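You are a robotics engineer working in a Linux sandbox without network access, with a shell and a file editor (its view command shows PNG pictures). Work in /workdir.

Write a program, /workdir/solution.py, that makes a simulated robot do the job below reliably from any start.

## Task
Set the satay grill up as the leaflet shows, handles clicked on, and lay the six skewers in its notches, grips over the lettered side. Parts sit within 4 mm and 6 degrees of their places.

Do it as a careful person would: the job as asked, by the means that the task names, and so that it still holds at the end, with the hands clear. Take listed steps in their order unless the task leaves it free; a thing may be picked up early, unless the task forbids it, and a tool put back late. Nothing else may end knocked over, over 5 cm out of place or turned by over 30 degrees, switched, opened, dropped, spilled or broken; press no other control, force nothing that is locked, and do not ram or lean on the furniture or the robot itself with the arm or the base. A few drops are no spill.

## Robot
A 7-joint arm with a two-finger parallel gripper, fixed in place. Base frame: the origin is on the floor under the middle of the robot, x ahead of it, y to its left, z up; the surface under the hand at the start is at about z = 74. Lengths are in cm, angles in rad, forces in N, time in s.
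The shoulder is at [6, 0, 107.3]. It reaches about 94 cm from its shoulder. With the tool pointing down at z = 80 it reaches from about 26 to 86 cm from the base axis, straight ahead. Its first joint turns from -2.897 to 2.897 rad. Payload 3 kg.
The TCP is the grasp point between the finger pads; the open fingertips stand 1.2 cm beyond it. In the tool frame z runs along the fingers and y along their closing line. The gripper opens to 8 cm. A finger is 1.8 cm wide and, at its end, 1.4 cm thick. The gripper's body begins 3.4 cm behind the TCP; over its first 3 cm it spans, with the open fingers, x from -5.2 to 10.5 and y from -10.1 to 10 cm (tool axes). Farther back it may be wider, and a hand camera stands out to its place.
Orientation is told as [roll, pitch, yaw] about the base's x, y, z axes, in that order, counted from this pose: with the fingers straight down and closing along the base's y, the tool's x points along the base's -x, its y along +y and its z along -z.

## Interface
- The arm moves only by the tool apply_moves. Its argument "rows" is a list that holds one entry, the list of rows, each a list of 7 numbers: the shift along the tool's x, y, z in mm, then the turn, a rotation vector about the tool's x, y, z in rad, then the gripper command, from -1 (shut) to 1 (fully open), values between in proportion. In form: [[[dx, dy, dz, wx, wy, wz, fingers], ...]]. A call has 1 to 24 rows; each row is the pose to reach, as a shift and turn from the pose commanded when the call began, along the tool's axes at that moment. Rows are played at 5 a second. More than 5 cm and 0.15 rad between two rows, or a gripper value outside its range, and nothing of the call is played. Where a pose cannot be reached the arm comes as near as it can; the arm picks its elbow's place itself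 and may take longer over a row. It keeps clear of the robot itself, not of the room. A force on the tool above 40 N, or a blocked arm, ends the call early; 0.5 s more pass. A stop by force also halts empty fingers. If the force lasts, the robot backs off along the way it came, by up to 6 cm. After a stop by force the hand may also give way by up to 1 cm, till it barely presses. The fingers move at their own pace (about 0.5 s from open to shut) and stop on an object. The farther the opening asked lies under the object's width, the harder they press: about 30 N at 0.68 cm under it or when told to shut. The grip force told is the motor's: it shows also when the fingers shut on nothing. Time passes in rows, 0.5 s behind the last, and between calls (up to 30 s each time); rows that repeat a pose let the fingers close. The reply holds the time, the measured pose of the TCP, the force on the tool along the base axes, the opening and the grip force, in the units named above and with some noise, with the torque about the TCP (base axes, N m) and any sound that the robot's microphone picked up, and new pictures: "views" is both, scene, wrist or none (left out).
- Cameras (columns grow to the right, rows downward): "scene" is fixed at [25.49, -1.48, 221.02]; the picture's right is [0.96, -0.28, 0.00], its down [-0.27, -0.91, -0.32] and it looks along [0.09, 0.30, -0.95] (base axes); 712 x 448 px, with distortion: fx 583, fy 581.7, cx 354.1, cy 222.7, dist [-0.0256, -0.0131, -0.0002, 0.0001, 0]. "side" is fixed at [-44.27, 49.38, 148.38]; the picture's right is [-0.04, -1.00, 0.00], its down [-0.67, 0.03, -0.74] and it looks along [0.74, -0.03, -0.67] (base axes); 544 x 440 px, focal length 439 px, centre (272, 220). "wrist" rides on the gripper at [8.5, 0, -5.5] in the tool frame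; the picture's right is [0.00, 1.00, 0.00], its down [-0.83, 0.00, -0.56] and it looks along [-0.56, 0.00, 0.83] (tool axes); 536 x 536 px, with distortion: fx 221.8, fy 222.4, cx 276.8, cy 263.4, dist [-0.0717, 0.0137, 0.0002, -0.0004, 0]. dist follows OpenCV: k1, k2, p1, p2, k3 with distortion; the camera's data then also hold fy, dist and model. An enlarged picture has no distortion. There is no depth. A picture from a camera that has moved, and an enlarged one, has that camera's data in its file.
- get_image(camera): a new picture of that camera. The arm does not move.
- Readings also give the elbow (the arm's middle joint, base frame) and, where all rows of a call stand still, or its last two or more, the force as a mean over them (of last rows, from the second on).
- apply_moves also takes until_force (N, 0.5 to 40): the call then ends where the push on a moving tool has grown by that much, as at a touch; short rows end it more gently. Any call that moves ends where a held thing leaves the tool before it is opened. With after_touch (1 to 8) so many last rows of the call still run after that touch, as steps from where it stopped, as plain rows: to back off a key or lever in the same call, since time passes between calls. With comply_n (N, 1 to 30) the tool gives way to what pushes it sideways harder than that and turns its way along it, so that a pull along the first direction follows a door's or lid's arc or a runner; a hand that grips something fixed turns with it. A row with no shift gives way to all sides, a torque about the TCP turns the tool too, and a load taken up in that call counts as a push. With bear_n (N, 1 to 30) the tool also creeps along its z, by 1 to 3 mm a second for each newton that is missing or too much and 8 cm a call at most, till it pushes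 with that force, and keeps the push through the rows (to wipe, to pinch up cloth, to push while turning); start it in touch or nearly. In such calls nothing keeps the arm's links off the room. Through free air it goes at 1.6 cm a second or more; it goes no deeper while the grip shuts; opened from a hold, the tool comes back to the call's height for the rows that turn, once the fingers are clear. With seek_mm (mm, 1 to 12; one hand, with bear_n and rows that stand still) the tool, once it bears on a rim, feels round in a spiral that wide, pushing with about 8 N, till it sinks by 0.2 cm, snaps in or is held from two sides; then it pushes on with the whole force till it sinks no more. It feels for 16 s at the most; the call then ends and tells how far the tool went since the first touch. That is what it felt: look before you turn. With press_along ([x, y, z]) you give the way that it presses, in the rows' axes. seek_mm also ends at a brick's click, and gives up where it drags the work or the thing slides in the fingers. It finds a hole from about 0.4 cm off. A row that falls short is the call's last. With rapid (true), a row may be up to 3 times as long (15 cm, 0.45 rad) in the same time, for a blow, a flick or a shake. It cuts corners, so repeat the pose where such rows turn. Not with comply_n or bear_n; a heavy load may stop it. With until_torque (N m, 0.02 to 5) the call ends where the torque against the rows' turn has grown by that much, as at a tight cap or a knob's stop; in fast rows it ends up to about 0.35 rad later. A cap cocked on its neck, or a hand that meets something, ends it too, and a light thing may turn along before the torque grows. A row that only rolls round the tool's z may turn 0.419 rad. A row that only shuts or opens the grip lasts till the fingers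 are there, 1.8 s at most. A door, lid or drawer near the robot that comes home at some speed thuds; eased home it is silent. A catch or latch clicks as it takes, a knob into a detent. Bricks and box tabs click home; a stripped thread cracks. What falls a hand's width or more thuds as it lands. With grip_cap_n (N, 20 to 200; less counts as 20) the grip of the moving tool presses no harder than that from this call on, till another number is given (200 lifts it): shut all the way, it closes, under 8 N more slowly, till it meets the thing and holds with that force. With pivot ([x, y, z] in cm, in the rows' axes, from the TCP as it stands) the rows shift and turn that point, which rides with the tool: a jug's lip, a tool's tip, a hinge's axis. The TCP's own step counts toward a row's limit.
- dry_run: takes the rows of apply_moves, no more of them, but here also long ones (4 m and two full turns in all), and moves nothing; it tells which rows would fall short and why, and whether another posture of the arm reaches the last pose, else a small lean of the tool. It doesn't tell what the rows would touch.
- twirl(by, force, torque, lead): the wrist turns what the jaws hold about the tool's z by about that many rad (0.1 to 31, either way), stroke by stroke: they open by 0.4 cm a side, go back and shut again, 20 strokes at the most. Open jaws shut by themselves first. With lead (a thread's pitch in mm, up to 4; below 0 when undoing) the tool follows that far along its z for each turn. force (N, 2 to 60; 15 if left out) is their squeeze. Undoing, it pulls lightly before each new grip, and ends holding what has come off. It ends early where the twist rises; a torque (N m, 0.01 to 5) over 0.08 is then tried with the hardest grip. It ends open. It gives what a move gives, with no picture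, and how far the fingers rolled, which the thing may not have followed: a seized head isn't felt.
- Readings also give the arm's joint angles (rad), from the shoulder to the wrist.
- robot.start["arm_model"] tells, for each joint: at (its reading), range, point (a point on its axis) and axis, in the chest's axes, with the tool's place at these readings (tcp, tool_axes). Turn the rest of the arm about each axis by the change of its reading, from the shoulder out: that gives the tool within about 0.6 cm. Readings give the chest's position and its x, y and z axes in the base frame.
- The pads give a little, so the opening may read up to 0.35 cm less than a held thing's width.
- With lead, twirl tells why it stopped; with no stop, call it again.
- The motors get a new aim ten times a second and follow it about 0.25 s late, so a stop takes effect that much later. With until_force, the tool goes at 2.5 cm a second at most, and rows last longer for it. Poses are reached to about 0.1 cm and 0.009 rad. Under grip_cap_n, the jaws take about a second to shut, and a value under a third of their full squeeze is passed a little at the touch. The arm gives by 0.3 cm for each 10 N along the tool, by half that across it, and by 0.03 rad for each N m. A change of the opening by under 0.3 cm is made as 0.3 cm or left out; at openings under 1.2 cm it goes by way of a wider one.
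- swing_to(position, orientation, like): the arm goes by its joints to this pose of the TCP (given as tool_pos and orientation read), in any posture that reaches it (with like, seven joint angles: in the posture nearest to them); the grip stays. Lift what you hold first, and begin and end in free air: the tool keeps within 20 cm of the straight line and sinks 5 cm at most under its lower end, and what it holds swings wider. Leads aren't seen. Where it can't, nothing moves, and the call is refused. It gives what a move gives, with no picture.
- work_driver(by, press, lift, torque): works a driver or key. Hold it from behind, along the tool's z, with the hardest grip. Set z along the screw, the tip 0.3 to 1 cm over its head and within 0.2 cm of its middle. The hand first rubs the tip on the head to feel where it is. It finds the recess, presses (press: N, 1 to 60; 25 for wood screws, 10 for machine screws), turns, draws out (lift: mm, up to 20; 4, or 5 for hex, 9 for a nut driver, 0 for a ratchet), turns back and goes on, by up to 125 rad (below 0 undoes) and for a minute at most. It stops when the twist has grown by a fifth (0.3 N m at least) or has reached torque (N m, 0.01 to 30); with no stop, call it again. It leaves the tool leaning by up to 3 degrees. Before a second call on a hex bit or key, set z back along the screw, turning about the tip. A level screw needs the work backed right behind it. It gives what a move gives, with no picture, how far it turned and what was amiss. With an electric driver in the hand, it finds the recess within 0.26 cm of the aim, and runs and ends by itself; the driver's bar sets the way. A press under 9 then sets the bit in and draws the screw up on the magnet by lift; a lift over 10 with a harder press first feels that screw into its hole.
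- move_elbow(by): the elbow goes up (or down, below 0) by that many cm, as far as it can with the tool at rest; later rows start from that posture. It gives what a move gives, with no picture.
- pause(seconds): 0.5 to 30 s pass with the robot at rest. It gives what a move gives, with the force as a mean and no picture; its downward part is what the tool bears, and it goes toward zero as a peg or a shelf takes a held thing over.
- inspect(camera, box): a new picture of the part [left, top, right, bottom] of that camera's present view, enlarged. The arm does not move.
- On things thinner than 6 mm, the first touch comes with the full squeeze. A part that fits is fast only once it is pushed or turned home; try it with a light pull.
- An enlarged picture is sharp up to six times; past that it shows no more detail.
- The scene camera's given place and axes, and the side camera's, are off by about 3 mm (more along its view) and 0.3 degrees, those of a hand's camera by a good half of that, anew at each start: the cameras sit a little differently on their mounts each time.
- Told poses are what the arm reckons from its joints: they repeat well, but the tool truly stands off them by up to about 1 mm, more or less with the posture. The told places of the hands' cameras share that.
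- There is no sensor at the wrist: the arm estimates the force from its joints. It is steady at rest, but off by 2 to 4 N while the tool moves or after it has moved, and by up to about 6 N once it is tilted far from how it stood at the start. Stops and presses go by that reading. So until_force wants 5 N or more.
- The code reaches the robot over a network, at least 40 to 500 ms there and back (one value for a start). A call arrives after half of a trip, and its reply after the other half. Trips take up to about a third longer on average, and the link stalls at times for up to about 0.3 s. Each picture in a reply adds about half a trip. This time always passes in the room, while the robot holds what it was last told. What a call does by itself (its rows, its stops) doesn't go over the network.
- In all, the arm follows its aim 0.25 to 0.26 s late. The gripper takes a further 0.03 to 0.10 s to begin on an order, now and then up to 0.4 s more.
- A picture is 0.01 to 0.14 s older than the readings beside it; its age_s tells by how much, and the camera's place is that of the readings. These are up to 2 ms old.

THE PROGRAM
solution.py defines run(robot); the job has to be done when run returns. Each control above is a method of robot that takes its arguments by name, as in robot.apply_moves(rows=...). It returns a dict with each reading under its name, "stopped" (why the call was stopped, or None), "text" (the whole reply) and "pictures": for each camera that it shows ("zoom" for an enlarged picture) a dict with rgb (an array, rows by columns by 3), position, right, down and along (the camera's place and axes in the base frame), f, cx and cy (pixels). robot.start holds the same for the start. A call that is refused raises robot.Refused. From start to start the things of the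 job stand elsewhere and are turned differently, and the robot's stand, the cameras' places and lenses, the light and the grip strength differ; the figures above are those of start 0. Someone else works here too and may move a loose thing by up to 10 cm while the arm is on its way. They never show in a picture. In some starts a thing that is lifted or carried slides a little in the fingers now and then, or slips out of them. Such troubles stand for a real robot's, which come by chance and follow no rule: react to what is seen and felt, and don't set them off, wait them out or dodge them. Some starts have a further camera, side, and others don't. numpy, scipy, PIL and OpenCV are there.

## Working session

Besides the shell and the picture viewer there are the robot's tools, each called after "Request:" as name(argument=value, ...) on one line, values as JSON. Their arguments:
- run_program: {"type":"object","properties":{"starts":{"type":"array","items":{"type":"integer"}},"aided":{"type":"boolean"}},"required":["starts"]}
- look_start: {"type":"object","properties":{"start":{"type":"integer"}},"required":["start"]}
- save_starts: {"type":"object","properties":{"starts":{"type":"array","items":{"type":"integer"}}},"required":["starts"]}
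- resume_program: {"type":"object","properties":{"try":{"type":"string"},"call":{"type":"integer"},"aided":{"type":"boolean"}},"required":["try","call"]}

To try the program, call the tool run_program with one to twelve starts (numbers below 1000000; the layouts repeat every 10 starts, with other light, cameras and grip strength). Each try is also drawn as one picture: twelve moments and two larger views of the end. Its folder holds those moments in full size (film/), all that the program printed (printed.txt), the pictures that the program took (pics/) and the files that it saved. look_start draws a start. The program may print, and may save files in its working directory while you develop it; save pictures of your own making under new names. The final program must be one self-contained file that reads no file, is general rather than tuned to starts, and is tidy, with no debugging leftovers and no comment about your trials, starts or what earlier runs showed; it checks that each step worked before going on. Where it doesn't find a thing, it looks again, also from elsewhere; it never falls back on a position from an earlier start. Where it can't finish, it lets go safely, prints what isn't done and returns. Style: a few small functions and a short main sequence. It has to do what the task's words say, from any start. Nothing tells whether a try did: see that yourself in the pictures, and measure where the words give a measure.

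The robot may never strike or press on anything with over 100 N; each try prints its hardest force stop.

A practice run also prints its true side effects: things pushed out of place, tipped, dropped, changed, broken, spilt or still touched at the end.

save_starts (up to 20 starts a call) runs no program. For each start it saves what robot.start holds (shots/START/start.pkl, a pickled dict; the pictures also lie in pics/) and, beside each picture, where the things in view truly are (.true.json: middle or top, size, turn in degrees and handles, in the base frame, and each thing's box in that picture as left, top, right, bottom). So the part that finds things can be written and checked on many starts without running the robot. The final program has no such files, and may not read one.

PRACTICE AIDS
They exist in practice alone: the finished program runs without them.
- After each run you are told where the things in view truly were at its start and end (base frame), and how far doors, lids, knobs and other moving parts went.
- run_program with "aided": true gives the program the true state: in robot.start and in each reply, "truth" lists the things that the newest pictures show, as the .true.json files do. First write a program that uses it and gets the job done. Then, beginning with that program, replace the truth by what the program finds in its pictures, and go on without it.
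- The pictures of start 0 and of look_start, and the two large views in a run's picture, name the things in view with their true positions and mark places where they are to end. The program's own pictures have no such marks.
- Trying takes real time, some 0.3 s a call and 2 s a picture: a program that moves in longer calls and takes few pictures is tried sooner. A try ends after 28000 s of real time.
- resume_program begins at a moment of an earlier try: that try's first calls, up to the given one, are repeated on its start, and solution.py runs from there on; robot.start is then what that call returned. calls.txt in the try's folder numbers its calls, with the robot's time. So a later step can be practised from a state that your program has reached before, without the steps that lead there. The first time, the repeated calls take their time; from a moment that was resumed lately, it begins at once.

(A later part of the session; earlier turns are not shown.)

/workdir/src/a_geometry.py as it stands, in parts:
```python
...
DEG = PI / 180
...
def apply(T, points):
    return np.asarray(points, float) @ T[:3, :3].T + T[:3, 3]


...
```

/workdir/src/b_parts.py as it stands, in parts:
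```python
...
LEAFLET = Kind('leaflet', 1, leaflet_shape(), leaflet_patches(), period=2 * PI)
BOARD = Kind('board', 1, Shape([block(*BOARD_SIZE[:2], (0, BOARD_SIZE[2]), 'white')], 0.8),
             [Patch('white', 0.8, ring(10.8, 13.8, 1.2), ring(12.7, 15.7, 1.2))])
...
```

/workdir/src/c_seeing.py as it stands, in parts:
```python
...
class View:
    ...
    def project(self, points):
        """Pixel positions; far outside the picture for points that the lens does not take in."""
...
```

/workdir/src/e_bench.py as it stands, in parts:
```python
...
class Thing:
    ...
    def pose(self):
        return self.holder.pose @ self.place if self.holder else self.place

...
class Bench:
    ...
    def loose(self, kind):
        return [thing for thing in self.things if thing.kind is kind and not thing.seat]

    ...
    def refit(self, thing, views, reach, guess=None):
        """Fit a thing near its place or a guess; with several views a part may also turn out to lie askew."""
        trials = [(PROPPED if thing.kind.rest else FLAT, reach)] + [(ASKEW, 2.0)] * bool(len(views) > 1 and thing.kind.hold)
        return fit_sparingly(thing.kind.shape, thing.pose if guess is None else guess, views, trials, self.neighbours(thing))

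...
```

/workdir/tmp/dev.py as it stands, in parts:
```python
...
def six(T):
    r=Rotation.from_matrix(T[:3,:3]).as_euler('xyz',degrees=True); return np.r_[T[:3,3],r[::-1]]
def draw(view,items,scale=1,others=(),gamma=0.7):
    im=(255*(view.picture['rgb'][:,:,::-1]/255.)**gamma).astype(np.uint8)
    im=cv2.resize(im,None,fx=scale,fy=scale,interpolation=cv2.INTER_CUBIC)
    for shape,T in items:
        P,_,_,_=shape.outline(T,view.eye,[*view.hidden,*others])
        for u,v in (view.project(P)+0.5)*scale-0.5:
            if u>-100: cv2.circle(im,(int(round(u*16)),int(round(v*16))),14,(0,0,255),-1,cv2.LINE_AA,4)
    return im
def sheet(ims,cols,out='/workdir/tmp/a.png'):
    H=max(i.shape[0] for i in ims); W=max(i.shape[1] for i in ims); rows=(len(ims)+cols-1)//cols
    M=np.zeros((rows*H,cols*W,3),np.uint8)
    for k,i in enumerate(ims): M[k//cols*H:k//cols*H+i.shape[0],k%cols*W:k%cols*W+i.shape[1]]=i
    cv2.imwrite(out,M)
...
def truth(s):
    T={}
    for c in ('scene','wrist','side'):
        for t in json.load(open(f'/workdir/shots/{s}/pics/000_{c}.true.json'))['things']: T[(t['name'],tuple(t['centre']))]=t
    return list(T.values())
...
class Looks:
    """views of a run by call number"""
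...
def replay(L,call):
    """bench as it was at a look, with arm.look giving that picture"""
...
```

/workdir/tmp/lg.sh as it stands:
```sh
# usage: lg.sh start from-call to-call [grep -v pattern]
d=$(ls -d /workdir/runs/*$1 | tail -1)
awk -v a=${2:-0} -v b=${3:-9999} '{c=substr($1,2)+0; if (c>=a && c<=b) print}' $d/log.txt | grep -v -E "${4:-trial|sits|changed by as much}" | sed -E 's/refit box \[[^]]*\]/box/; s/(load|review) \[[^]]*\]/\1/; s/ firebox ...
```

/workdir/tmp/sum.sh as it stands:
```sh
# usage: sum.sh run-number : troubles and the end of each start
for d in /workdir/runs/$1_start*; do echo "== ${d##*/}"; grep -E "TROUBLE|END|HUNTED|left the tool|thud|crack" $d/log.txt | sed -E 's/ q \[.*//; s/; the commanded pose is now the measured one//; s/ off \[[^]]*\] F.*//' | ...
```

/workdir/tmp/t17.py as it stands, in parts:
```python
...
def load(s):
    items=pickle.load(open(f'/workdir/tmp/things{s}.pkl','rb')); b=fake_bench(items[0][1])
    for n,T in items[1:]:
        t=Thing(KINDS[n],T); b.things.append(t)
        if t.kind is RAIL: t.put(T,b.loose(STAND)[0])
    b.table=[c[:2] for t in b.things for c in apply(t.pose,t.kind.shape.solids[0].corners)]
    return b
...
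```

```bash
cd /workdir; sh tmp/sum.sh 040; grep -c NUDGE runs/040*/log.txt | tr '\n' ' '; python tmp/endstats.py 040
```

```text
== 040_start100
[460 802s] END worst 0.27 shri11 [0. 0.3 0.] a0 t0
== 040_start101
[401 715s] reply stopped in row 11: the held thing left the tool at [62.7 16.9 88.68 -93.08 0. -179.71]
[507 890s] END worst 0.18
== 040_start102
[467 704s] TROUBLE the fingers met something beside the shrimp skewer
[477 715s] TROUBLE the fingers met something beside the shrimp skewer
[486 724s] TROUBLE the fingers met something beside the shrimp skewer
[493 732s] TROUBLE the fingers met something beside the shrimp skewer
[500 739s] TROUBLE the fingers met something beside the shrimp skewer
[507 746s] TROUBLE the fingers met something beside the shrimp skewer
[517 756s] TROUBLE the fingers met something beside the shrimp skewer
[525 765s] TROUBLE the fingers met something beside the shrimp skewer
[526 766s] END worst 8.97 shri11 [-9. 0.1 0.] a-1 t0
== 040_start103
[498 710s] END worst 0.24
== 040_start90
[312 467s] TROUBLE the rail does not go into its place
[507 734s] END worst 0.18
== 040_start91
[461 694s] END worst 0.26 shri-11 [0.1 0.2 0.] a0 t0
== 040_start92
[87 160s] reply stopped in row 3: the held thing left the tool at [28.11 53.91 83.45 -40.71 -14.78 179.83]
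[164 286s] reply stopped in row 3: the held thing left the tool at [61.83 45.25 81.96 -86.09 0.23 -179.89]
[344 570s] reply stopped in row 3: the held thing left the tool at [20.47 36.99 83.14 -50.51 0.23 179.89]
[562 919s] END worst 0.21 log4 [0. -0.1 0.] a-1 t60
== 040_start93
[150 243s] TROUBLE the log is not where it was
[467 679s] END worst 0.22
== 040_start94
[133 214s] reply stopped in row 11: the held thing left the tool at [41.84 46.32 82.32 -153.47 -0.4 179.77]
[471 627s] END worst 0.22
== 040_start95
[36 81s] reply stopped in row 1: the held thing left the tool at [18.15 43.84 81.46 -37.28 0. 179.71]
[75 164s] TROUBLE a handle does not click on
[113 216s] TROUBLE no handle could be brought within grasp
[146 248s] TROUBLE the handle does not go into its place
[190 292s] TROUBLE the handle does not go into its place
[232 334s] TROUBLE the handle does not go into its place
[276 378s] TROUBLE the handle does not go into its place
[318 420s] TROUBLE the handle does not go into its place
[325 431s] END worst 46.51 hand-16 [0.6 0.7 1.3] a0 t90; hand16 [-32. 0.7 1.3] a0 t90; grat0 [-24.9 4.5 -4.2] a86 t0; log-9 [0.3 16.3 -4.8] a-1 t0; log9 [-18.3 16.3 -4.8] a-1 t0
== 040_start96
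[490 695s] TROUBLE the shrimp skewer is not where it was
[521 747s] END worst 0.17
== 040_start99
[329 512s] reply stopped in row 3: the held thing left the tool at [53.02 -0.22 80.37 -44.61 0.23 180.]
[453 714s] END worst 0.21
runs/040_start100/log.txt:0 runs/040_start101/log.txt:2 runs/040_start102/log.txt:0 runs/040_start103/log.txt:3 runs/040_start90/log.txt:0 runs/040_start91/log.txt:1 runs/040_start92/log.txt:0 runs/040_start93/log.txt:0 runs/040_start94/log.txt:1 runs/040_start95/log.txt:0 runs/040_start96/log.txt:1 runs/040_start99/log.txt:0 0 handle -16,0 11 mean [-0.    0.03  0.05  0.27] sd [0.03 0.09 0.   0.45] max [0.05 0.14 0.05 1.  ]
1 handle 16,0 11 mean [ 0.01 -0.03  0.05 -0.18] sd [0.03 0.12 0.   0.72] max [0.06 0.21 0.05 1.  ]
2 grate 0,0 11 mean [ 0.01 -0.01 -0.05 -0.27] sd [0.08 0.07 0.   0.45] max [0.14 0.14 0.05 1.  ]
3 log -9,0 11 mean [-0.03  0.02 -0.   -0.09] sd [0.06 0.08 0.   0.67] max [0.11 0.17 0.   1.  ]
4 log 9,0 11 mean [ 0.04 -0.03 -0.   -0.27] sd [0.07 0.07 0.   0.45] max [0.11 0.16 0.   1.  ]
5 log -4,0 11 mean [ 0.03  0.01 -0.   -0.18] sd [0.07 0.07 0.   0.57] max [0.14 0.14 0.   1.  ]
6 log 4,0 11 mean [-0.04 -0.03 -0.    0.  ] sd [0.06 0.07 0.   0.6 ] max [0.2  0.15 0.   1.  ]
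7 rail 0,-6 11 mean [ 0.01  0.03  0.   -0.09] sd [0.08 0.04 0.   0.29] max [0.18 0.1  0.   1.  ]
8 rail 0,6 11 mean [ 0.04 -0.02  0.    0.  ] sd [0.14 0.04 0.   0.  ] max [0.22 0.12 0.   0.  ]
9 vegeta -7,0 11 mean [-0.    0.06 -0.05 -0.36] sd [0.07 0.06 0.   0.64] max [0.13 0.16 0.05 1.  ]
10 shrimp -11,0 11 mean [ 0.03  0.09 -0.05 -0.27] sd [0.06 0.07 0.   0.62] max [0.11 0.24 0.05 1.  ]
11 shrimp -2,0 11 mean [ 0.    0.08 -0.05 -0.18] sd [0.05 0.1  0.   0.72] max [0.09 0.24 0.05 1.  ]
12 vegeta 7,0 11 mean [ 0.02  0.04 -0.05 -0.18] sd [0.05 0.08 0.   0.72] max [0.09 0.16 0.05 1.  ]
13 shrimp 2,0 11 mean [ 0.    0.03 -0.05 -0.09] sd [0.05 0.09 0.   0.67] max [0.12 0.18 0.05 1.  ]
14 shrimp 11,0 10 mean [ 0.    0.07 -0.05 -0.4 ] sd [0.05 0.12 0.   0.49] max [0.1  0.26 0.05 1.  ]
```

```bash
cd /workdir; W=230 sh tmp/lg.sh 040_start102 448 500 "trial|sits|review|refit box"; grep -n -E "board" runs/040_start102/log.txt | cut -c1-200 | head; python - <<'EOF'
import json
print([ (t['name'],t['centre'],t['yaw'],t.get('size')) for t in json.load(open('/workdir/runs/040_start102/truth.json')) if 'board' in t['name'] or 'plat' in t['name']])
EOF
cat tmp/pics.py tmp/last.py
```

```text
[448] locate [59.84 -7.38 75.23 -51.67 -0.43 0.01] s=0.97 n=91 err=[0.1 0. 0.1 0.3] tilt=22 shrimp skewer
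[450] locate [59.79 -7.33 75.26 -51.65 -0.25 0.02] s=0.95 n=85 err=[0. 0. 0.2 0.3] tilt=22 shrimp skewer
[452] reply stopped in row 13: the force on the tool changed by as much as was asked; the commanded pose now lies on the row's line, as far along as the tool got at [53.02 1.3 76.58 128.32 0. 180.] off [-0.04 0.05 -0.39 0. 0. 0.] 
[455] PLAN shrimp skewer [57.42 -0.81 75.26 -51.65 -0.25 0.02] grip [-11. 0. 0.65 0. 0. 0.] 3.000 None
[458] locate [55.85 -2.13 74.81 -60.79 0.02 0.] s=0.98 n=89 err=[0. 0. 0.1 0.2] shrimp skewer
[458] PLAN shrimp skewer [55.85 -2.13 74.81 -60.79 0.02 0.] grip [-12.6 0. 0.65 0. 0. 0.] 3.000 None
[460] locate [55.85 -2.13 74.84 -60.79 -0.16 0.] s=0.98 n=89 err=[0. 0. 0.1 0.2] shrimp skewer
[462] locate [55.81 -2.11 74.87 -61. -0.19 0.] s=0.98 n=64 err=[0. 0. 0.2 0.] shrimp skewer
[467] reply stopped in row 5: the force on the tool passed its limit at 40 N (the readings are from after the stop) at [49.63 8.92 76.04 118.81 0. 179.71] off [0.04 -0.06 -0.56 -0.01 0. 0.] F [0.0, -1.3, 1.8]
[467] TROUBLE the fingers met something beside the shrimp skewer
[467] PLAN shrimp skewer [55.81 -2.11 74.87 -61. -0.19 0.] grip [-12.6 0. 0.65 0. 0. 0.] 3.000 None
[470] locate [55.86 -2.1 74.88 -60.81 -0.25 0.] s=0.98 n=89 err=[0. 0. 0.2 0.2] shrimp skewer
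[472] locate [55.78 -2.05 74.93 -61.03 -0.02 -0.01] s=0.97 n=64 err=[-0.1 0. 0.2 0.] shrimp skewer
[477] reply stopped in row 5: the force on the tool changed by as much as was asked; the commanded pose now lies on the row's line, as far along as the tool got at [49.71 8.95 76.05 119.04 -0.11 180.] off [-0.04 0.02 -0.48 -0. 0. 
[477] TROUBLE the fingers met something beside the shrimp skewer
[477] PLAN shrimp skewer [55.78 -2.05 74.93 -61.03 -0.02 -0.01] grip [-12.6 0. 0.65 0. 0. 0.] 3.000 None
[480] locate [55.79 -2.05 74.93 -60.82 0. -0.01] s=0.96 n=89 err=[-0.1 0. 0.2 0.2] shrimp skewer
[482] locate [55.75 -2.04 74.95 -61.05 -0.03 -0.01] s=0.96 n=64 err=[-0.1 -0.1 0.2 -0.1] shrimp skewer
[486] reply stopped in row 5: the force on the tool changed by as much as was asked; the commanded pose now lies on the row's line, as far along as the tool got at [49.69 8.98 76.05 118.87 0.29 180.] off [-0.03 0.03 -0.46 -0. -0. 
[486] TROUBLE the fingers met something beside the shrimp skewer
[486] PLAN shrimp skewer [55.75 -2.04 74.95 -61.05 -0.03 -0.01] grip [-12.6 0. 0.65 0. 0. 0.] 3.000 None
[489] locate [55.83 -2.04 74.95 -60.78 -0.03 -0.01] s=0.98 n=89 err=[-0.1 0. 0.2 0.2] shrimp skewer
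[491] locate [55.76 -2.03 74.96 -61.02 -0.09 -0.01] s=0.97 n=64 err=[-0.1 -0.1 0.3 0.] shrimp skewer
[493] reply stopped in row 5: the force on the tool changed by as much as was asked; the commanded pose now lies on the row's line, as far along as the tool got at [49.67 9.01 76.04 118.98 -0.11 179.89] off [0.01 0.02 -0.45 -0. 0.
[493] TROUBLE the fingers met something beside the shrimp skewer
[493] PLAN shrimp skewer [55.76 -2.03 74.96 -61.02 -0.09 -0.01] grip [-12.6 0. 0.65 0. 0. 0.] 3.000 None
[496] locate [55.79 -2.04 74.94 -60.84 0.01 -0.01] s=0.96 n=89 err=[-0.1 0. 0.2 0.2] shrimp skewer
[498] locate [55.79 -2.09 74.94 -60.91 -0.25 -0.01] s=0.97 n=64 err=[0. -0.1 0.2 0.1] shrimp skewer
[500] reply stopped in row 5: the force on the tool changed by as much as was asked; the commanded pose now lies on the row's line, as far along as the tool got at [49.73 8.84 76.02 119.21 0.4 179.71] off [-0.11 0.02 -0.48 -0.01 -
[500] TROUBLE the fingers met something beside the shrimp skewer
[500] PLAN shrimp skewer [55.79 -2.09 74.94 -60.91 -0.25 -0.01] grip [-12.6 0. 0.65 0. 0. 0.] 3.000 None
14:[25 40s] finds board [(np.float64(0.71), 0.86, 504), (np.float64(0.32), 0.55, 467)]
15:[25 40s] seen [69.45 7.04 74.12 129.6 0.2 -0.14] s=0.86 n=504 board
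[]
# usage: pics.py start gamma call call ...   (wrist pictures of a run, brightened)
exec(open('/workdir/tmp/dev.py').read())
L=Looks(sys.argv[1]); ims=[]
for c in map(int,sys.argv[3:]):
    im=draw(L[c],[],gamma=float(sys.argv[2])); cv2.putText(im,str(c),(5,20),0,0.6,(0,255,255),2); ims.append(im[:460])
sheet(ims,min(3,len(ims)))
# usage: last.py run n : the last n wrist pictures of a run
import sys,glob,cv2,numpy as np,os
d=sorted(glob.glob(f'/workdir/runs/{sys.argv[1]}*'))[-1]
f=sorted(glob.glob(d+'/pics/*wrist.png'),key=lambda f:int(os.path.basename(f).split('_')[0]))[-int(sys.argv[2]):]
ims=[]
for n in f:
    i=(255*(cv2.imread(n)/255.)**0.7).astype(np.uint8)[:460]; cv2.putText(i,os.path.basename(n)[:4],(5,20),0,0.6,(0,255,255),2); ims.append(i)
while len(ims)%3: ims.append(ims[0]*0)
cv2.imwrite('/workdir/tmp/a.png',np.vstack([np.hstack(ims[i:i+3]) for i in range(0,len(ims),3)]))
```

```bash
cd /workdir; python tmp/pics.py 040_start102 0.7 448 450 458 460 462 472; cat tmp/dev.py | head -70
```

```text
import sys,json,pickle,glob,time
for _f in sorted(glob.glob('/workdir/src/[a-y]_*.py')): exec(compile(open(_f).read(),_f,'exec'))
np.set_printoptions(precision=2,suppress=True,linewidth=170)
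def toolpose(pos,ori):
    T=np.eye(4); T[:3,:3]=Rotation.from_euler('xyz',ori).as_matrix()@np.diag([-1.,1,-1]); T[:3,3]=pos; return T
def oldview(run,name,cam,opening=8.0):
    d=pickle.load(open(f'/workdir/runs/{run}/{name}.pkl','rb'))
    return View(d['pic'],cam,[(hand_shape(opening),toolpose(d['tool_pos'],d['orientation']))])
def six(T):
    r=Rotation.from_matrix(T[:3,:3]).as_euler('xyz',degrees=True); return np.r_[T[:3,3],r[::-1]]
def draw(view,items,scale=1,others=(),gamma=0.7):
    im=(255*(view.picture['rgb'][:,:,::-1]/255.)**gamma).astype(np.uint8)
    im=cv2.resize(im,None,fx=scale,fy=scale,interpolation=cv2.INTER_CUBIC)
    for shape,T in items:
        P,_,_,_=shape.outline(T,view.eye,[*view.hidden,*others])
        for u,v in (view.project(P)+0.5)*scale-0.5:
            if u>-100: cv2.circle(im,(int(round(u*16)),int(round(v*16))),14,(0,0,255),-1,cv2.LINE_AA,4)
    return im
def sheet(ims,cols,out='/workdir/tmp/a.png'):
    H=max(i.shape[0] for i in ims); W=max(i.shape[1] for i in ims); rows=(len(ims)+cols-1)//cols
    M=np.zeros((rows*H,cols*W,3),np.uint8)
    for k,i in enumerate(ims): M[k//cols*H:k//cols*H+i.shape[0],k%cols*W:k%cols*W+i.shape[1]]=i
    cv2.imwrite(out,M)
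def residuals(shape,T,V,reach=0.3,sym=(1,1,0),least=12,others=()):
    R={}
    for v in V:
        lever,off,st,px=edge_candidates(v,shape,T,reach,others)
        if not len(px): continue
        P,al,out,m=shape.outline(T,v.eye,[*v.hidden,*others]); s=v.sees(P,6); P=apply(inv(T),P[s]); out=out[s]@T[:3,:3]; al=al[s]@T[:3,:3]
        b=(st*np.exp(-0.5*(off/(0.8*reach))**2)).argmax(1); r=off[np.arange(len(b)),b]; ok=st[np.arange(len(b)),b]>0.3
        core=shape.samples[np.argmin(norm(P[:,None]-shape.samples[None,:,:3],axis=2),axis=1),:3]
        for p,o,a,x in zip(core[ok],out[ok],al[ok],r[ok]):
            k=np.abs(a).argmax(); sg=np.where(np.array(sym)>0,np.sign(p),1)
            if abs(a[k])<0.99: continue
            key=('xyz'[k],)+tuple(np.round(np.delete(p*sg,k),2).tolist())
            R.setdefault(key,[]).append(np.r_[np.delete(o*sg,k),x])
    for k,v in sorted(R.items()):
        v=np.array(v)
        if len(v)>least: print('   ',k,len(v),'move',np.linalg.solve(v[:,:2].T@v[:,:2]+0.3*np.eye(2),v[:,:2].T@v[:,2]),'n',v[:,:2].mean(0),'r',v[:,2].mean().round(3))
def vortho(view,T,u,v,w,ur,vr,s=40,gamma=0.6):
    us=np.arange(ur[0],ur[1],1/s); vs=np.arange(vr[1],vr[0],-1/s); X=np.zeros((len(vs),len(us),3))+w
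    X[...,u]=us[None]; X[...,v]=vs[:,None]
    im=cv2.remap(view.picture['rgb'][:,:,::-1].copy(),view.project(apply(T,X)).astype(np.float32),None,cv2.INTER_CUBIC)
    im=(255*(im/255.)**gamma).astype(np.uint8)
    for a in range(int(np.ceil(ur[0])),int(ur[1])+1):
        if s<20 and a%5: continue
        for b in range(int(np.ceil(vr[0])),int(vr[1])+1):
          if s>=20 or b%5==0: cv2.drawMarker(im,(int(round((a-ur[0])*s)),int(round((vr[1]-b)*s))),(0,0,255),cv2.MARKER_CROSS,5)
        cv2.putText(im,str(a),(int((a-ur[0])*s)-6,12),0,0.4,(0,255,255),1)
    for b in range(int(np.ceil(vr[0])),int(vr[1])+1): cv2.putText(im,str(b),(0,int((vr[1]-b)*s)+4),0,0.4,(0,255,255),1)
    return im
def shot(s,c):
    d=pickle.load(open(f'/workdir/shots/{s}/start.pkl','rb'))
    return View(d['pictures'][c],Camera(),[(hand_shape(8.0),toolpose(d['tool_pos'],d['orientation']))])
def truth(s):
    T={}
    for c in ('scene','wrist','side'):
        for t in json.load(open(f'/workdir/shots/{s}/pics/000_{c}.true.json'))['things']: T[(t['name'],tuple(t['centre']))]=t
    return list(T.values())
def true_poses(tr):
    out=[]
    for t in tr:
        n=t['name']; x,y,z=t['centre']; a=t['yaw']*DEG
        if 'firebox' in n: out.append((FIREBOX,pose(x,y,74,a)))
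        elif 'grate' in n: out.append((GRATE,pose(x,y,z-2.25,a+PI/2)))
        elif 'log' in n: out.append((LOG,pose(x,y,z-1.7,a+PI/2)))
        elif 'handle' in n: out.append((HANDLE,pose(x,y,z-1.2,a+PI/2)))
        elif 'rail' in n: out.append((RAIL,pose(x,y,z-1.8,a)))
        elif 'skewer' in n: out.append((SHRIMP if 'shrimp' in n else VEGETABLE,pose(x,y,z,a+PI/2)@pose(2.4)))
    r=[T for k,T in out if k is RAIL]
```

View /workdir/tmp/a.png

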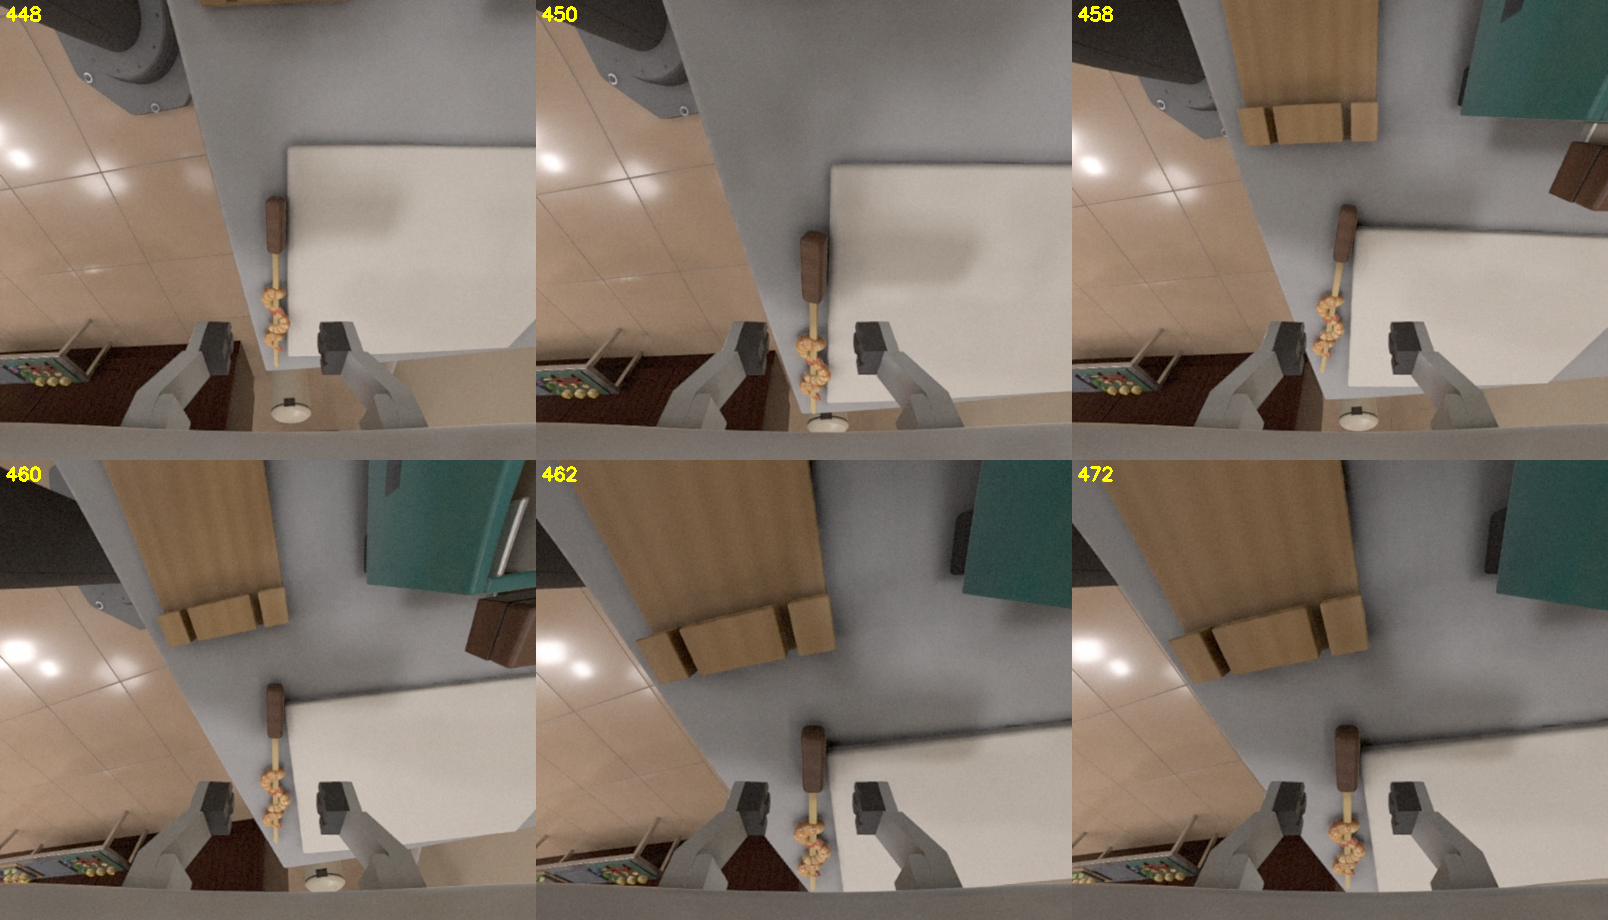

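```bash
cd /workdir; sed -n 70,140p tmp/dev.py; grep -E "TROUBLE|PLAN shrimp|locate.*shrimp" runs/039_start86/log.txt | cut -c1-170 | tail -24
```

```text
    r=[T for k,T in out if k is RAIL]
    if len(r)==2: out.append((STAND,pose(*(r[0][:2,3]+r[1][:2,3])/2,74,heading(r[0]))))
    return out
exec(open('/workdir/tmp/devtail.py').read()); DEV['offline']=True
import os
def rundir(name): return sorted(glob.glob(f'/workdir/runs/{name}' if '_' in str(name) else f'/workdir/runs/*_start{name}'))[-1]
def load_pic(f):
    d=json.load(open(f[:-4]+'.json')); d['rgb']=cv2.imread(f)[:,:,::-1].copy(); return d
class Looks:
    """views of a run by call number"""
    def __init__(s,name):
        s.dir=rundir(name); s.rows=[json.loads(l) for l in open(s.dir+'/looks.txt')]
        s.files=sorted((f for f in glob.glob(s.dir+'/pics/*.png') if not os.path.basename(f).startswith('000')),key=lambda f:int(os.path.basename(f).split('_')[0]))
        if not glob.glob(s.dir+'/pics/000*'): s.files=[f for f in s.files if os.path.basename(f).split('_')[0]!=os.path.basename(s.files[0]).split('_')[0]]
        s.truths=dict(json.loads(l) for l in open(s.dir+'/truths.txt')) if os.path.exists(s.dir+'/truths.txt') else {}
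        s.cams={'wrist':Camera(),'scene':Camera()}; s.calls=[r[0] for r in s.rows]
        for r in s.rows: s.cams[r[1]].mount=np.array(r[5])
        for c in s.calls[:12]: s[c]
        if os.path.exists(s.dir+'/truth.json'): DEV['truth']=json.load(open(s.dir+'/truth.json'))
    def __getitem__(s,call):
        i=s.calls.index(call); r=s.rows[i]
        v=View(load_pic(s.files[i]),s.cams[r[1]],[(hand_shape(round(r[2],1)),np.array(r[3]))]); v.name=r[1]; v.tool=np.array(r[3]); v.opening=r[2]; return v
class FakeRobot:
    start=pickle.load(open('/workdir/shots/0/start.pkl','rb'))
def fake_bench(B):
    b=Bench(FakeRobot); b.missing=[]; b.box=Thing(FIREBOX,B); b.things=[b.box]; b.centre=B[:3,3].copy(); return b
def logged(name,key):
    import re
    for l in open(rundir(name)+'/log.txt'):
        if key in l:
            x,y,z,a,p,r=map(float,re.search(r'\[([^\]]*)\]',l.split(key)[1]).group(1).split()); yield int(l[1:].split()[0]),pose(x,y,z,a*DEG,p*DEG,r*DEG)
KINDS={k.name:k for k in (FIREBOX,LEAFLET,BOARD,STAND,GRATE,HANDLE,LOG,RAIL,FALLEN_RAIL,SHRIMP,VEGETABLE)}
def replay(L,call):
    """bench as it was at a look, with arm.look giving that picture"""
    r=L.rows[L.calls.index(call)]; st=r[6]; b=Bench(FakeRobot); v=L[call]
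    b.things=[Thing(KINDS[n],np.array(P)) for n,P,h in st['things']]
    for t,(n,P,h) in zip(b.things,st['things']): t.holder=None if h is None else b.things[h]
    b.box=b.things[0]; b.centre=np.array(st['centre']); b.arm.cameras=L.cams
    if st['held'] is not None: b.held=b.things[st['held']]; b.grip=np.array(st['grip'])
    T=v.tool; b.arm.reply=dict(tool_pos=T[:3,3],orientation=Rotation.from_matrix((T@DOWN)[:3,:3]).as_euler('xyz'),opening=v.opening)
    b.arm.look=lambda name='wrist': v
    b.table=[c[:2] for t in b.things for c in apply(t.pose,t.kind.shape.solids[0].corners)]
    DEV['truth']=L.truths.get(call,DEV['truth']); DEV['calls']=call
    return b,v
def drawfit(view,shape,T,others=(),gamma=0.6,scale=1):
    im=draw(view,[],scale=scale,gamma=gamma)
    P,_,_,_=shape.outline(T,view.eye,[*view.hidden,*others]); P=P[view.sees(P,6)]
    lever,off,st,px=edge_candidates(view,shape,T,0.15,others)
    s=ramp((st*(np.abs(off)<(1.2*px+0.04)[:,None])).max(axis=1),0.15,0.45)
    for (u,v),k in zip((view.project(P)+0.5)*scale-0.5,s): cv2.circle(im,(int(round(u*16)),int(round(v*16))),20,(0,int(255*k),int(255*(1-k))),-1,cv2.LINE_AA,4)
    return im
[107 185s] TROUBLE the arm was stopped on its way (stopped in row 11: the held thing left the tool; the commanded pose is now the measured one)
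[345 530s] PLAN shrimp skewer [49.21 2.86 75.18 128.11 -1.15 -0.06] grip [-12.6 0. 0.65 0. 0. 0.] 3.000 None
[348 536s] locate [49.23 2.98 75.27 128.11 -0.67 -0.06] s=0.99 n=89 err=[-0.2 0. 0.1 0.1] tilt=23 shrimp skewer
[350 537s] locate [49.34 2.85 75.41 128.21 -0.31 -0.07] s=0.96 n=83 err=[-0.3 0. 0.2 0.2] tilt=23 shrimp skewer
[372 568s] locate [33.6 48.38 85.16 47.63 -0.42 0.] s=0.95 n=85 err=[0.1 -0.1 0.2 -0.4] shrimp skewer
[374 570s] locate [33.56 48.32 85.23 47.62 -0.03 0.01] s=0.87 n=79 err=[0. -0.1 0.2 -0.4] shrimp skewer
[386 583s] PLAN shrimp skewer [55.1 10.03 75.47 136.51 -0.08 0.] grip [-11. 0. 0.65 0. 0. 0.] 3.000 None
[389 588s] locate [55. 10.13 75.5 136.69 0.14 0.] s=1.00 n=89 err=[0. 0. 0. -0.3] shrimp skewer
[391 590s] locate [54.97 10.12 75.53 136.68 0.19 0.] s=0.99 n=83 err=[0. 0. 0. -0.3] shrimp skewer
[454 686s] TROUBLE the fingers met something beside the vegetable skewer
[461 694s] TROUBLE the fingers met something beside the vegetable skewer
[481 718s] PLAN shrimp skewer [58.59 13.77 75.44 136.56 0.08 0.] grip [-11. 0. 0.65 0. 0. 0.] 3.000 None
[484 723s] locate [58.52 13.83 75.47 136.68 0.19 -0.01] s=1.00 n=89 err=[-0.1 0. 0. -0.3] shrimp skewer
[486 724s] locate [58.49 13.86 75.51 136.62 0.11 -0.01] s=0.98 n=83 err=[0. 0. 0. -0.4] shrimp skewer
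[504 746s] PLAN shrimp skewer [62.1 17.48 75.6 136.72 -0.91 0.] grip [-11. 0. 0.65 0. 0. 0.] 3.000 None
[507 752s] locate [62.01 17.55 75.61 136.63 -0.41 0.] s=0.97 n=89 err=[0. 0. 0.1 -0.4] shrimp skewer
[509 753s] locate [62.01 17.53 75.6 136.69 0.01 0.] s=1.00 n=83 err=[0. 0. 0.1 -0.3] shrimp skewer
```

```bash
cd /workdir; W=200 sh tmp/lg.sh 039_start86 432 470 "trial|sits|review|refit box"; cat > tmp/t40.py <<'EOF'
exec(open('/workdir/tmp/dev.py').read())
ims=[]
for run,calls in (('040_start102',(448,460,462)),('039_start86',None)):
    L=Looks(run)
    calls=calls or [c for c in L.calls if 445<=c<=460][:3]
    for c in calls:
        b,v=replay(L,c); board=b.loose(BOARD)[0]
        f=b.refit(board,[v],1.0); print(run,c,six(inv(board.pose)@f.pose),f.support,f.points)
        ims.append(draw(v,[(t.kind.shape,t.pose) for t in b.things if t.kind is not LEAFLET])[:460])
sheet(ims,3)
EOF
python tmp/t40.py | grep -v trial
```

```text
[434] locate [70.26 32.08 74.87 -29.48 -1.18 -0.04] s=0.97 n=76 err=[-0.4 0. 0.1 0.5] vegetable skewer
[436] locate [69.9 32.27 74.82 -29.02 -1.41 -0.08] s=0.95 n=64 err=[-0.8 0. 0. 1.] vegetable skewer
[438] reply stopped in row 11: the force on the tool changed by as much as was asked; the commanded pose now lies on the row's line, as far along as the tool got at [63.59 35.79 76.22 -13.9 -1.6 179.3
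[441] PLAN vegetable skewer [72.81 31.8 74.82 -29.02 -1.41 -0.08] grip [-11. 0. 0.84 0. 15. 0.] 3.000 None
[445] locate [73.8 31.37 74.86 -29.1 -1.08 -0.08] s=1.00 n=86 err=[0.4 0. 0.1 -0.1] vegetable skewer
[445] PLAN vegetable skewer [73.8 31.37 74.86 -29.1 -1.08 -0.08] grip [-10.2 0. 0.65 0. 0. 0.] 3.000 None
[447] locate [73.78 31.37 74.86 -29.11 -0.82 -0.08] s=0.99 n=89 err=[0.3 0. 0.1 -0.1] vegetable skewer
[449] locate [73.73 31.4 74.89 -29.05 -0.69 -0.08] s=0.96 n=81 err=[0.3 0. 0.1 -0.1] vegetable skewer
[454] reply stopped in row 5: the force on the tool changed by as much as was asked; the commanded pose now lies on the row's line, as far along as the tool got at [64.86 36.37 76.06 150.78 0.69 -179.
[454] TROUBLE the fingers met something beside the vegetable skewer
[454] PLAN vegetable skewer [73.73 31.4 74.89 -29.05 -0.69 -0.08] grip [-10.2 0. 0.65 0. 0. 0.] 3.000 None
[457] locate [73.76 31.38 74.88 -29.05 -0.62 -0.08] s=1.00 n=89 err=[0.3 0. 0.1 -0.1] vegetable skewer
[459] locate [73.71 31.44 74.91 -29.06 -0.6 -0.08] s=0.96 n=81 err=[0.2 0. 0.1 -0.1] vegetable skewer
[461] reply stopped in row 5: the force on the tool changed by as much as was asked; the commanded pose now lies on the row's line, as far along as the tool got at [64.77 36.45 76.08 150.78 0.4 -179.8
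[461] TROUBLE the fingers met something beside the vegetable skewer
[461] PLAN vegetable skewer [73.71 31.44 74.91 -29.06 -0.6 -0.08] grip [-12.6 0. 0.84 0. 15. 0.] 3.000 None
[464] locate [73.68 31.42 74.92 -29.07 -0.47 -0.08] s=1.00 n=84 err=[0.2 0. 0.1 -0.1] vegetable skewer
[466] locate [73.69 31.42 74.96 -29.18 -0.49 -0.08] s=1.00 n=66 err=[0.2 0. 0.2 -0.2] vegetable skewer
[469] pinch vegetable skewer -0.002 1.330 12.800
040_start102 448 [ 0.05 -0.07  0.01  0.03  0.2  -0.07] 1.0 74
040_start102 460 [ 0.09 -1.27  0.   -2.67 -0.19 -0.12] 1.0 86
040_start102 462 [-0.09  0.    0.   -2.93  0.   -0.01] 1.0 19
039_start86 445 [-0.21 -0.2   0.   -0.1  -0.1  -0.03] 0.9731730319443768 37
039_start86 447 [-0.24 -0.17 -0.01  0.03 -0.22  0.12] 0.9589394877828328 46
039_start86 449 [-0.52 -0.16  0.01 -0.08  0.35  0.19] 0.9896385577184678 40
```

View /workdir/tmp/a.png

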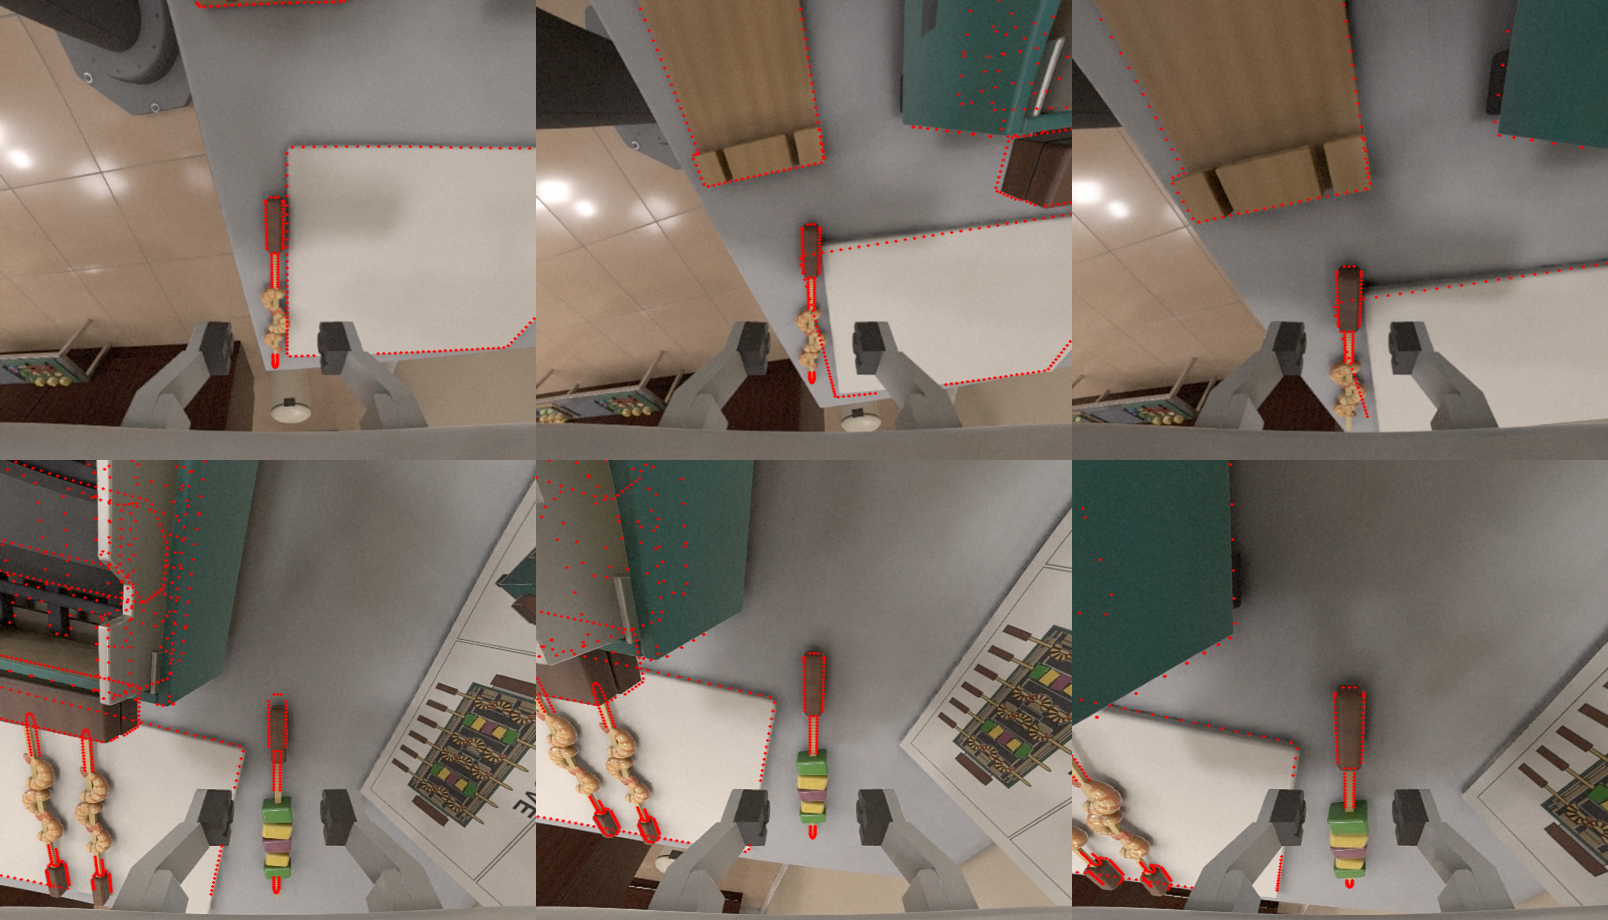

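```bash
cd /workdir; W=200 sh tmp/lg.sh 040_start95 28 113 "trial|sits|review|refit box|finds" | sed -E 's/; the commanded pose now lies.*got//' | head -60; for d in runs/0[2-4]*_start*; do [ -f $d/log.txt ] && ! grep -q "FORCED" $d/log.txt && awk -v d=${d##*/} '/pinch/{k=$4} /reply.*left the tool/{match($0,/ at \[[^]]*\]/); split(substr($0,RSTART+5,RLENGTH-6),a," "); print d,k,a[3]}' $d/log.txt; done | awk '{n[$2]++; z[$2]=z[$2]" "$3} END{for(k in n) print k,n[k],z[k]}'; ls -d runs/0[2-4]*_start* | wc -l
```

```text
[29] locate [18.06 43.82 74.07 143.24 0.04 -0.02] s=1.00 n=134 err=[0. 0.1 0.1 -0.8] handle
[34] pinch handle 0.000 2.120 41.600
[36] reply stopped in row 1: the held thing left the tool at [18.15 43.84 81.46 -37.28 0. 179.71] off [17.15 7.87 7.26 -0. 0. -1.62] F [-0.1, 0.1, 0.3]
[36] TROUBLE the arm was stopped on its way (stopped in row 1: the held thing left the tool)
[44] seen [19.76 45.84 74.03 147.37 -0.01 0.01] s=0.98 n=307 err=[-0.1 0. 0.1 -0.6] tilt=90 handle
[44] PLAN handle [19.76 45.84 74.03 147.37 -0.01 0.01] grip [0. 0. 2.4 0. 0. 0.] 3.800 None
[47] locate [19.69 45.74 74.03 147.41 0.01 0.02] s=0.74 n=166 err=[-0.1 0.1 0.1 -0.6] tilt=90 handle
[49] locate [19.74 45.83 74.04 146.92 0.05 -0.02] s=0.65 n=134 err=[-0.1 0. 0.1 -1.1] tilt=90 handle
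[54] pinch handle -0.035 2.300 42.000
[57] load s=0.94 n=79 err=[0.3 0.2 0.4 39.3] tilt=90 handle moved [-0.37 0.05 0.23 0.19 4.67 0.13]
[59] load s=0.85 n=77 err=[0. 0.2 0.3 -89.4] tilt=90 handle moved [0.05 0. 0.02 -0.21 -0.07 0.01]
[63] reply stopped in row 5: the force on the tool changed by as much as was asked at [35.27 51.97 85.27 -130.15 4.81 -179.
[64] load s=0.94 n=76 err=[0. 0.2 0.3 -87.1] tilt=90 handle moved [-0.02 -0.02 0. 0.1 0. -0.01]
[64] lowered 0.148
[69] reply stopped in row 12: the force on the tool changed by as much as was asked at [35.21 51.89 85.21 -130.32 0.11 -179
[70] reply stopped in row 3: the force on the tool passed its limit at 40 N (the readings are from after the stop) at [34.91 51.38 85.23 -130.21 0.29 179.89] off [0.58 -0.1 -0.02 -0. -0. -0.] F [-0.9,
[70] press False 1.141 [-0.9, 2.1, 1.5]
[73] reply stopped in row 14: the force on the tool changed by as much as was asked at [35.11 52.08 85.22 -130.21 -0.11 -17
[74] reply at [34.65 51.66 85.22 -130.32 0. -179.6] off [0.62 0.08 0. 0. -0. 0.] F [1.9, -0.1, 8.0]
[74] press False 1.131 [1.9, -0.1, 8.0]
[75] TROUBLE a handle does not click on
[82] RUMMAGED [35.44 51.44 81.81 50.03 -1.65 2.28] s=0.96 n=181 err=[0. -0.1 0.1 0.] tilt=92 handle
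[82] resting [35.44 51.44 74.03 50.03 0. 0.] s=0.00 n=92 err=[0. -0.1 -7.7 0.] tilt=92 handle
[82] PLAN handle [35.44 51.44 81.81 50.03 -1.65 2.28] grip [-2. 0. 2.4 0. 0. 0.] 3.800 None
[85] locate [35.44 51.51 81.81 49.88 -1.6 2.29] s=0.88 n=95 err=[0. -0.1 0.1 -0.1] tilt=92 handle
[85] PLAN handle [35.44 51.51 81.81 49.88 -1.6 2.29] grip [0. 0. 3.6 0. 0. 0.] 0.000 [-0.87 4.92]
[88] locate [35.37 51.45 81.81 49.46 -1.55 2.32] s=0.83 n=99 err=[0. -0.1 0.1 -0.5] tilt=92 handle
[90] locate [35.42 51.52 81.81 49.64 -1.55 2.35] s=0.70 n=120 err=[0. -0.1 0.1 -0.4] tilt=92 handle
[92] reply stopped in row 13: the force on the tool changed by as much as was asked at [35.47 51.38 85.23 -130.38 1.6 177.5
[94] reply stopped in row 4: the force on the tool changed by as much as was asked at [35.16 52.69 85.25 -130.38 1.6 177.71
[95] PLAN handle [35.11 52.82 81.81 49.64 -1.55 2.35] grip [0. 0. 3.6 0. 0. 0.] 0.000 [-0.69 3.94]
[98] locate [35.62 51.71 81.74 49.66 -1.52 2.32] s=0.99 n=91 err=[0. -0.1 0. -0.3] tilt=92 handle
[98] PLAN handle [35.62 51.71 81.74 49.66 -1.52 2.32] grip [0. 0. 3.6 0. 0. 0.] 0.000 [-0.87 4.92]
[100] locate [35.61 51.73 81.74 49.19 -1.47 2.36] s=0.81 n=103 err=[0. -0.2 0. -0.8] tilt=92 handle
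[102] locate [35.64 51.83 81.74 49.67 -1.47 2.38] s=0.61 n=138 err=[-0.1 -0.2 0. -0.3] tilt=92 handle
[104] reply stopped in row 13: the force on the tool changed by as much as was asked at [35.76 51.71 85.23 -130.38 1.49 177
[106] reply stopped in row 5: the force on the tool changed by as much as was asked at [35.43 53.12 85.28 -130.27 1.49 177.
[107] PLAN handle [35.32 53.33 81.74 49.67 -1.47 2.38] grip [0. 0. 3.6 0. 0. 0.] 0.000 [-0.69 3.94]
[110] locate [39.53 56.48 74.03 49.19 0. 0.] s=0.69 n=77 err=[-5.8 -0.2 -7.7 -0.8] tilt=93 handle
[110] PLAN handle [39.53 56.48 74.03 49.19 0. 0.] grip [1.78 -0.22 3.87 45. 25. 0.] 0.000 [-9.19 7.71]
[113] locate [29.88 49.83 74.03 50.47 0.01 0.] s=0.66 n=61 err=[5.5 -3.3 -7.7 0.5] tilt=93 handle
[113] TROUBLE no handle could be brought within grasp
[113] PLAN handle [9.2 56.06 74.05 165.74 0.17 -0.06] grip [0. 0. 2.4 0. 0. 0.] 3.800 None
log 9  81.39 81.52 81.46 81.64 86.51 88.23 88.11 81.96 82.32
fallen 4  77.91 81.36 82.63 80.9
shrimp 5  80.31 80.34 80.3 88.68 80.37
vegetable 3  80.63 82.36 83.61
rail 2  88.08 83.14
grate 2  84.1 83.45
handle 3  81.51 81.38 81.46
72
```

```bash
cd /workdir; cat > tmp/t41.py <<'EOF'
exec(open('/workdir/tmp/dev.py').read())
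L=Looks('040_start95'); print([c for c in L.calls if c<90])
ims=[]
T=pose(19.76,45.84,74.03,147.37*DEG)
for c,T in [(27,pose(18.06,43.82,74.07,143*DEG))]+[(c,T) for c in L.calls if 37<c<50]:
    v=L[c]; u,w=v.project(apply(T,[0,0,1])).astype(int); r=70
    im=(255*(v.picture['rgb'][:,:,::-1]/255.)**0.6).astype(np.uint8); im=cv2.copyMakeBorder(im,r,r,r,r,0)[w:w+2*r,u:u+2*r]
    im=cv2.resize(im,None,fx=3.5,fy=3.5,interpolation=cv2.INTER_CUBIC); cv2.putText(im,f'{c} {apply(inv(T),v.eye).round(0)}',(5,20),0,0.6,(0,255,255),2); ims.append(im)
sheet(ims,3)
EOF
python tmp/t41.py
```

```text
[1, 2, 5, 8, 11, 14, 20, 21, 23, 24, 27, 29, 40, 42, 44, 47, 49, 57, 59, 64, 78, 80, 82, 85, 88]
```

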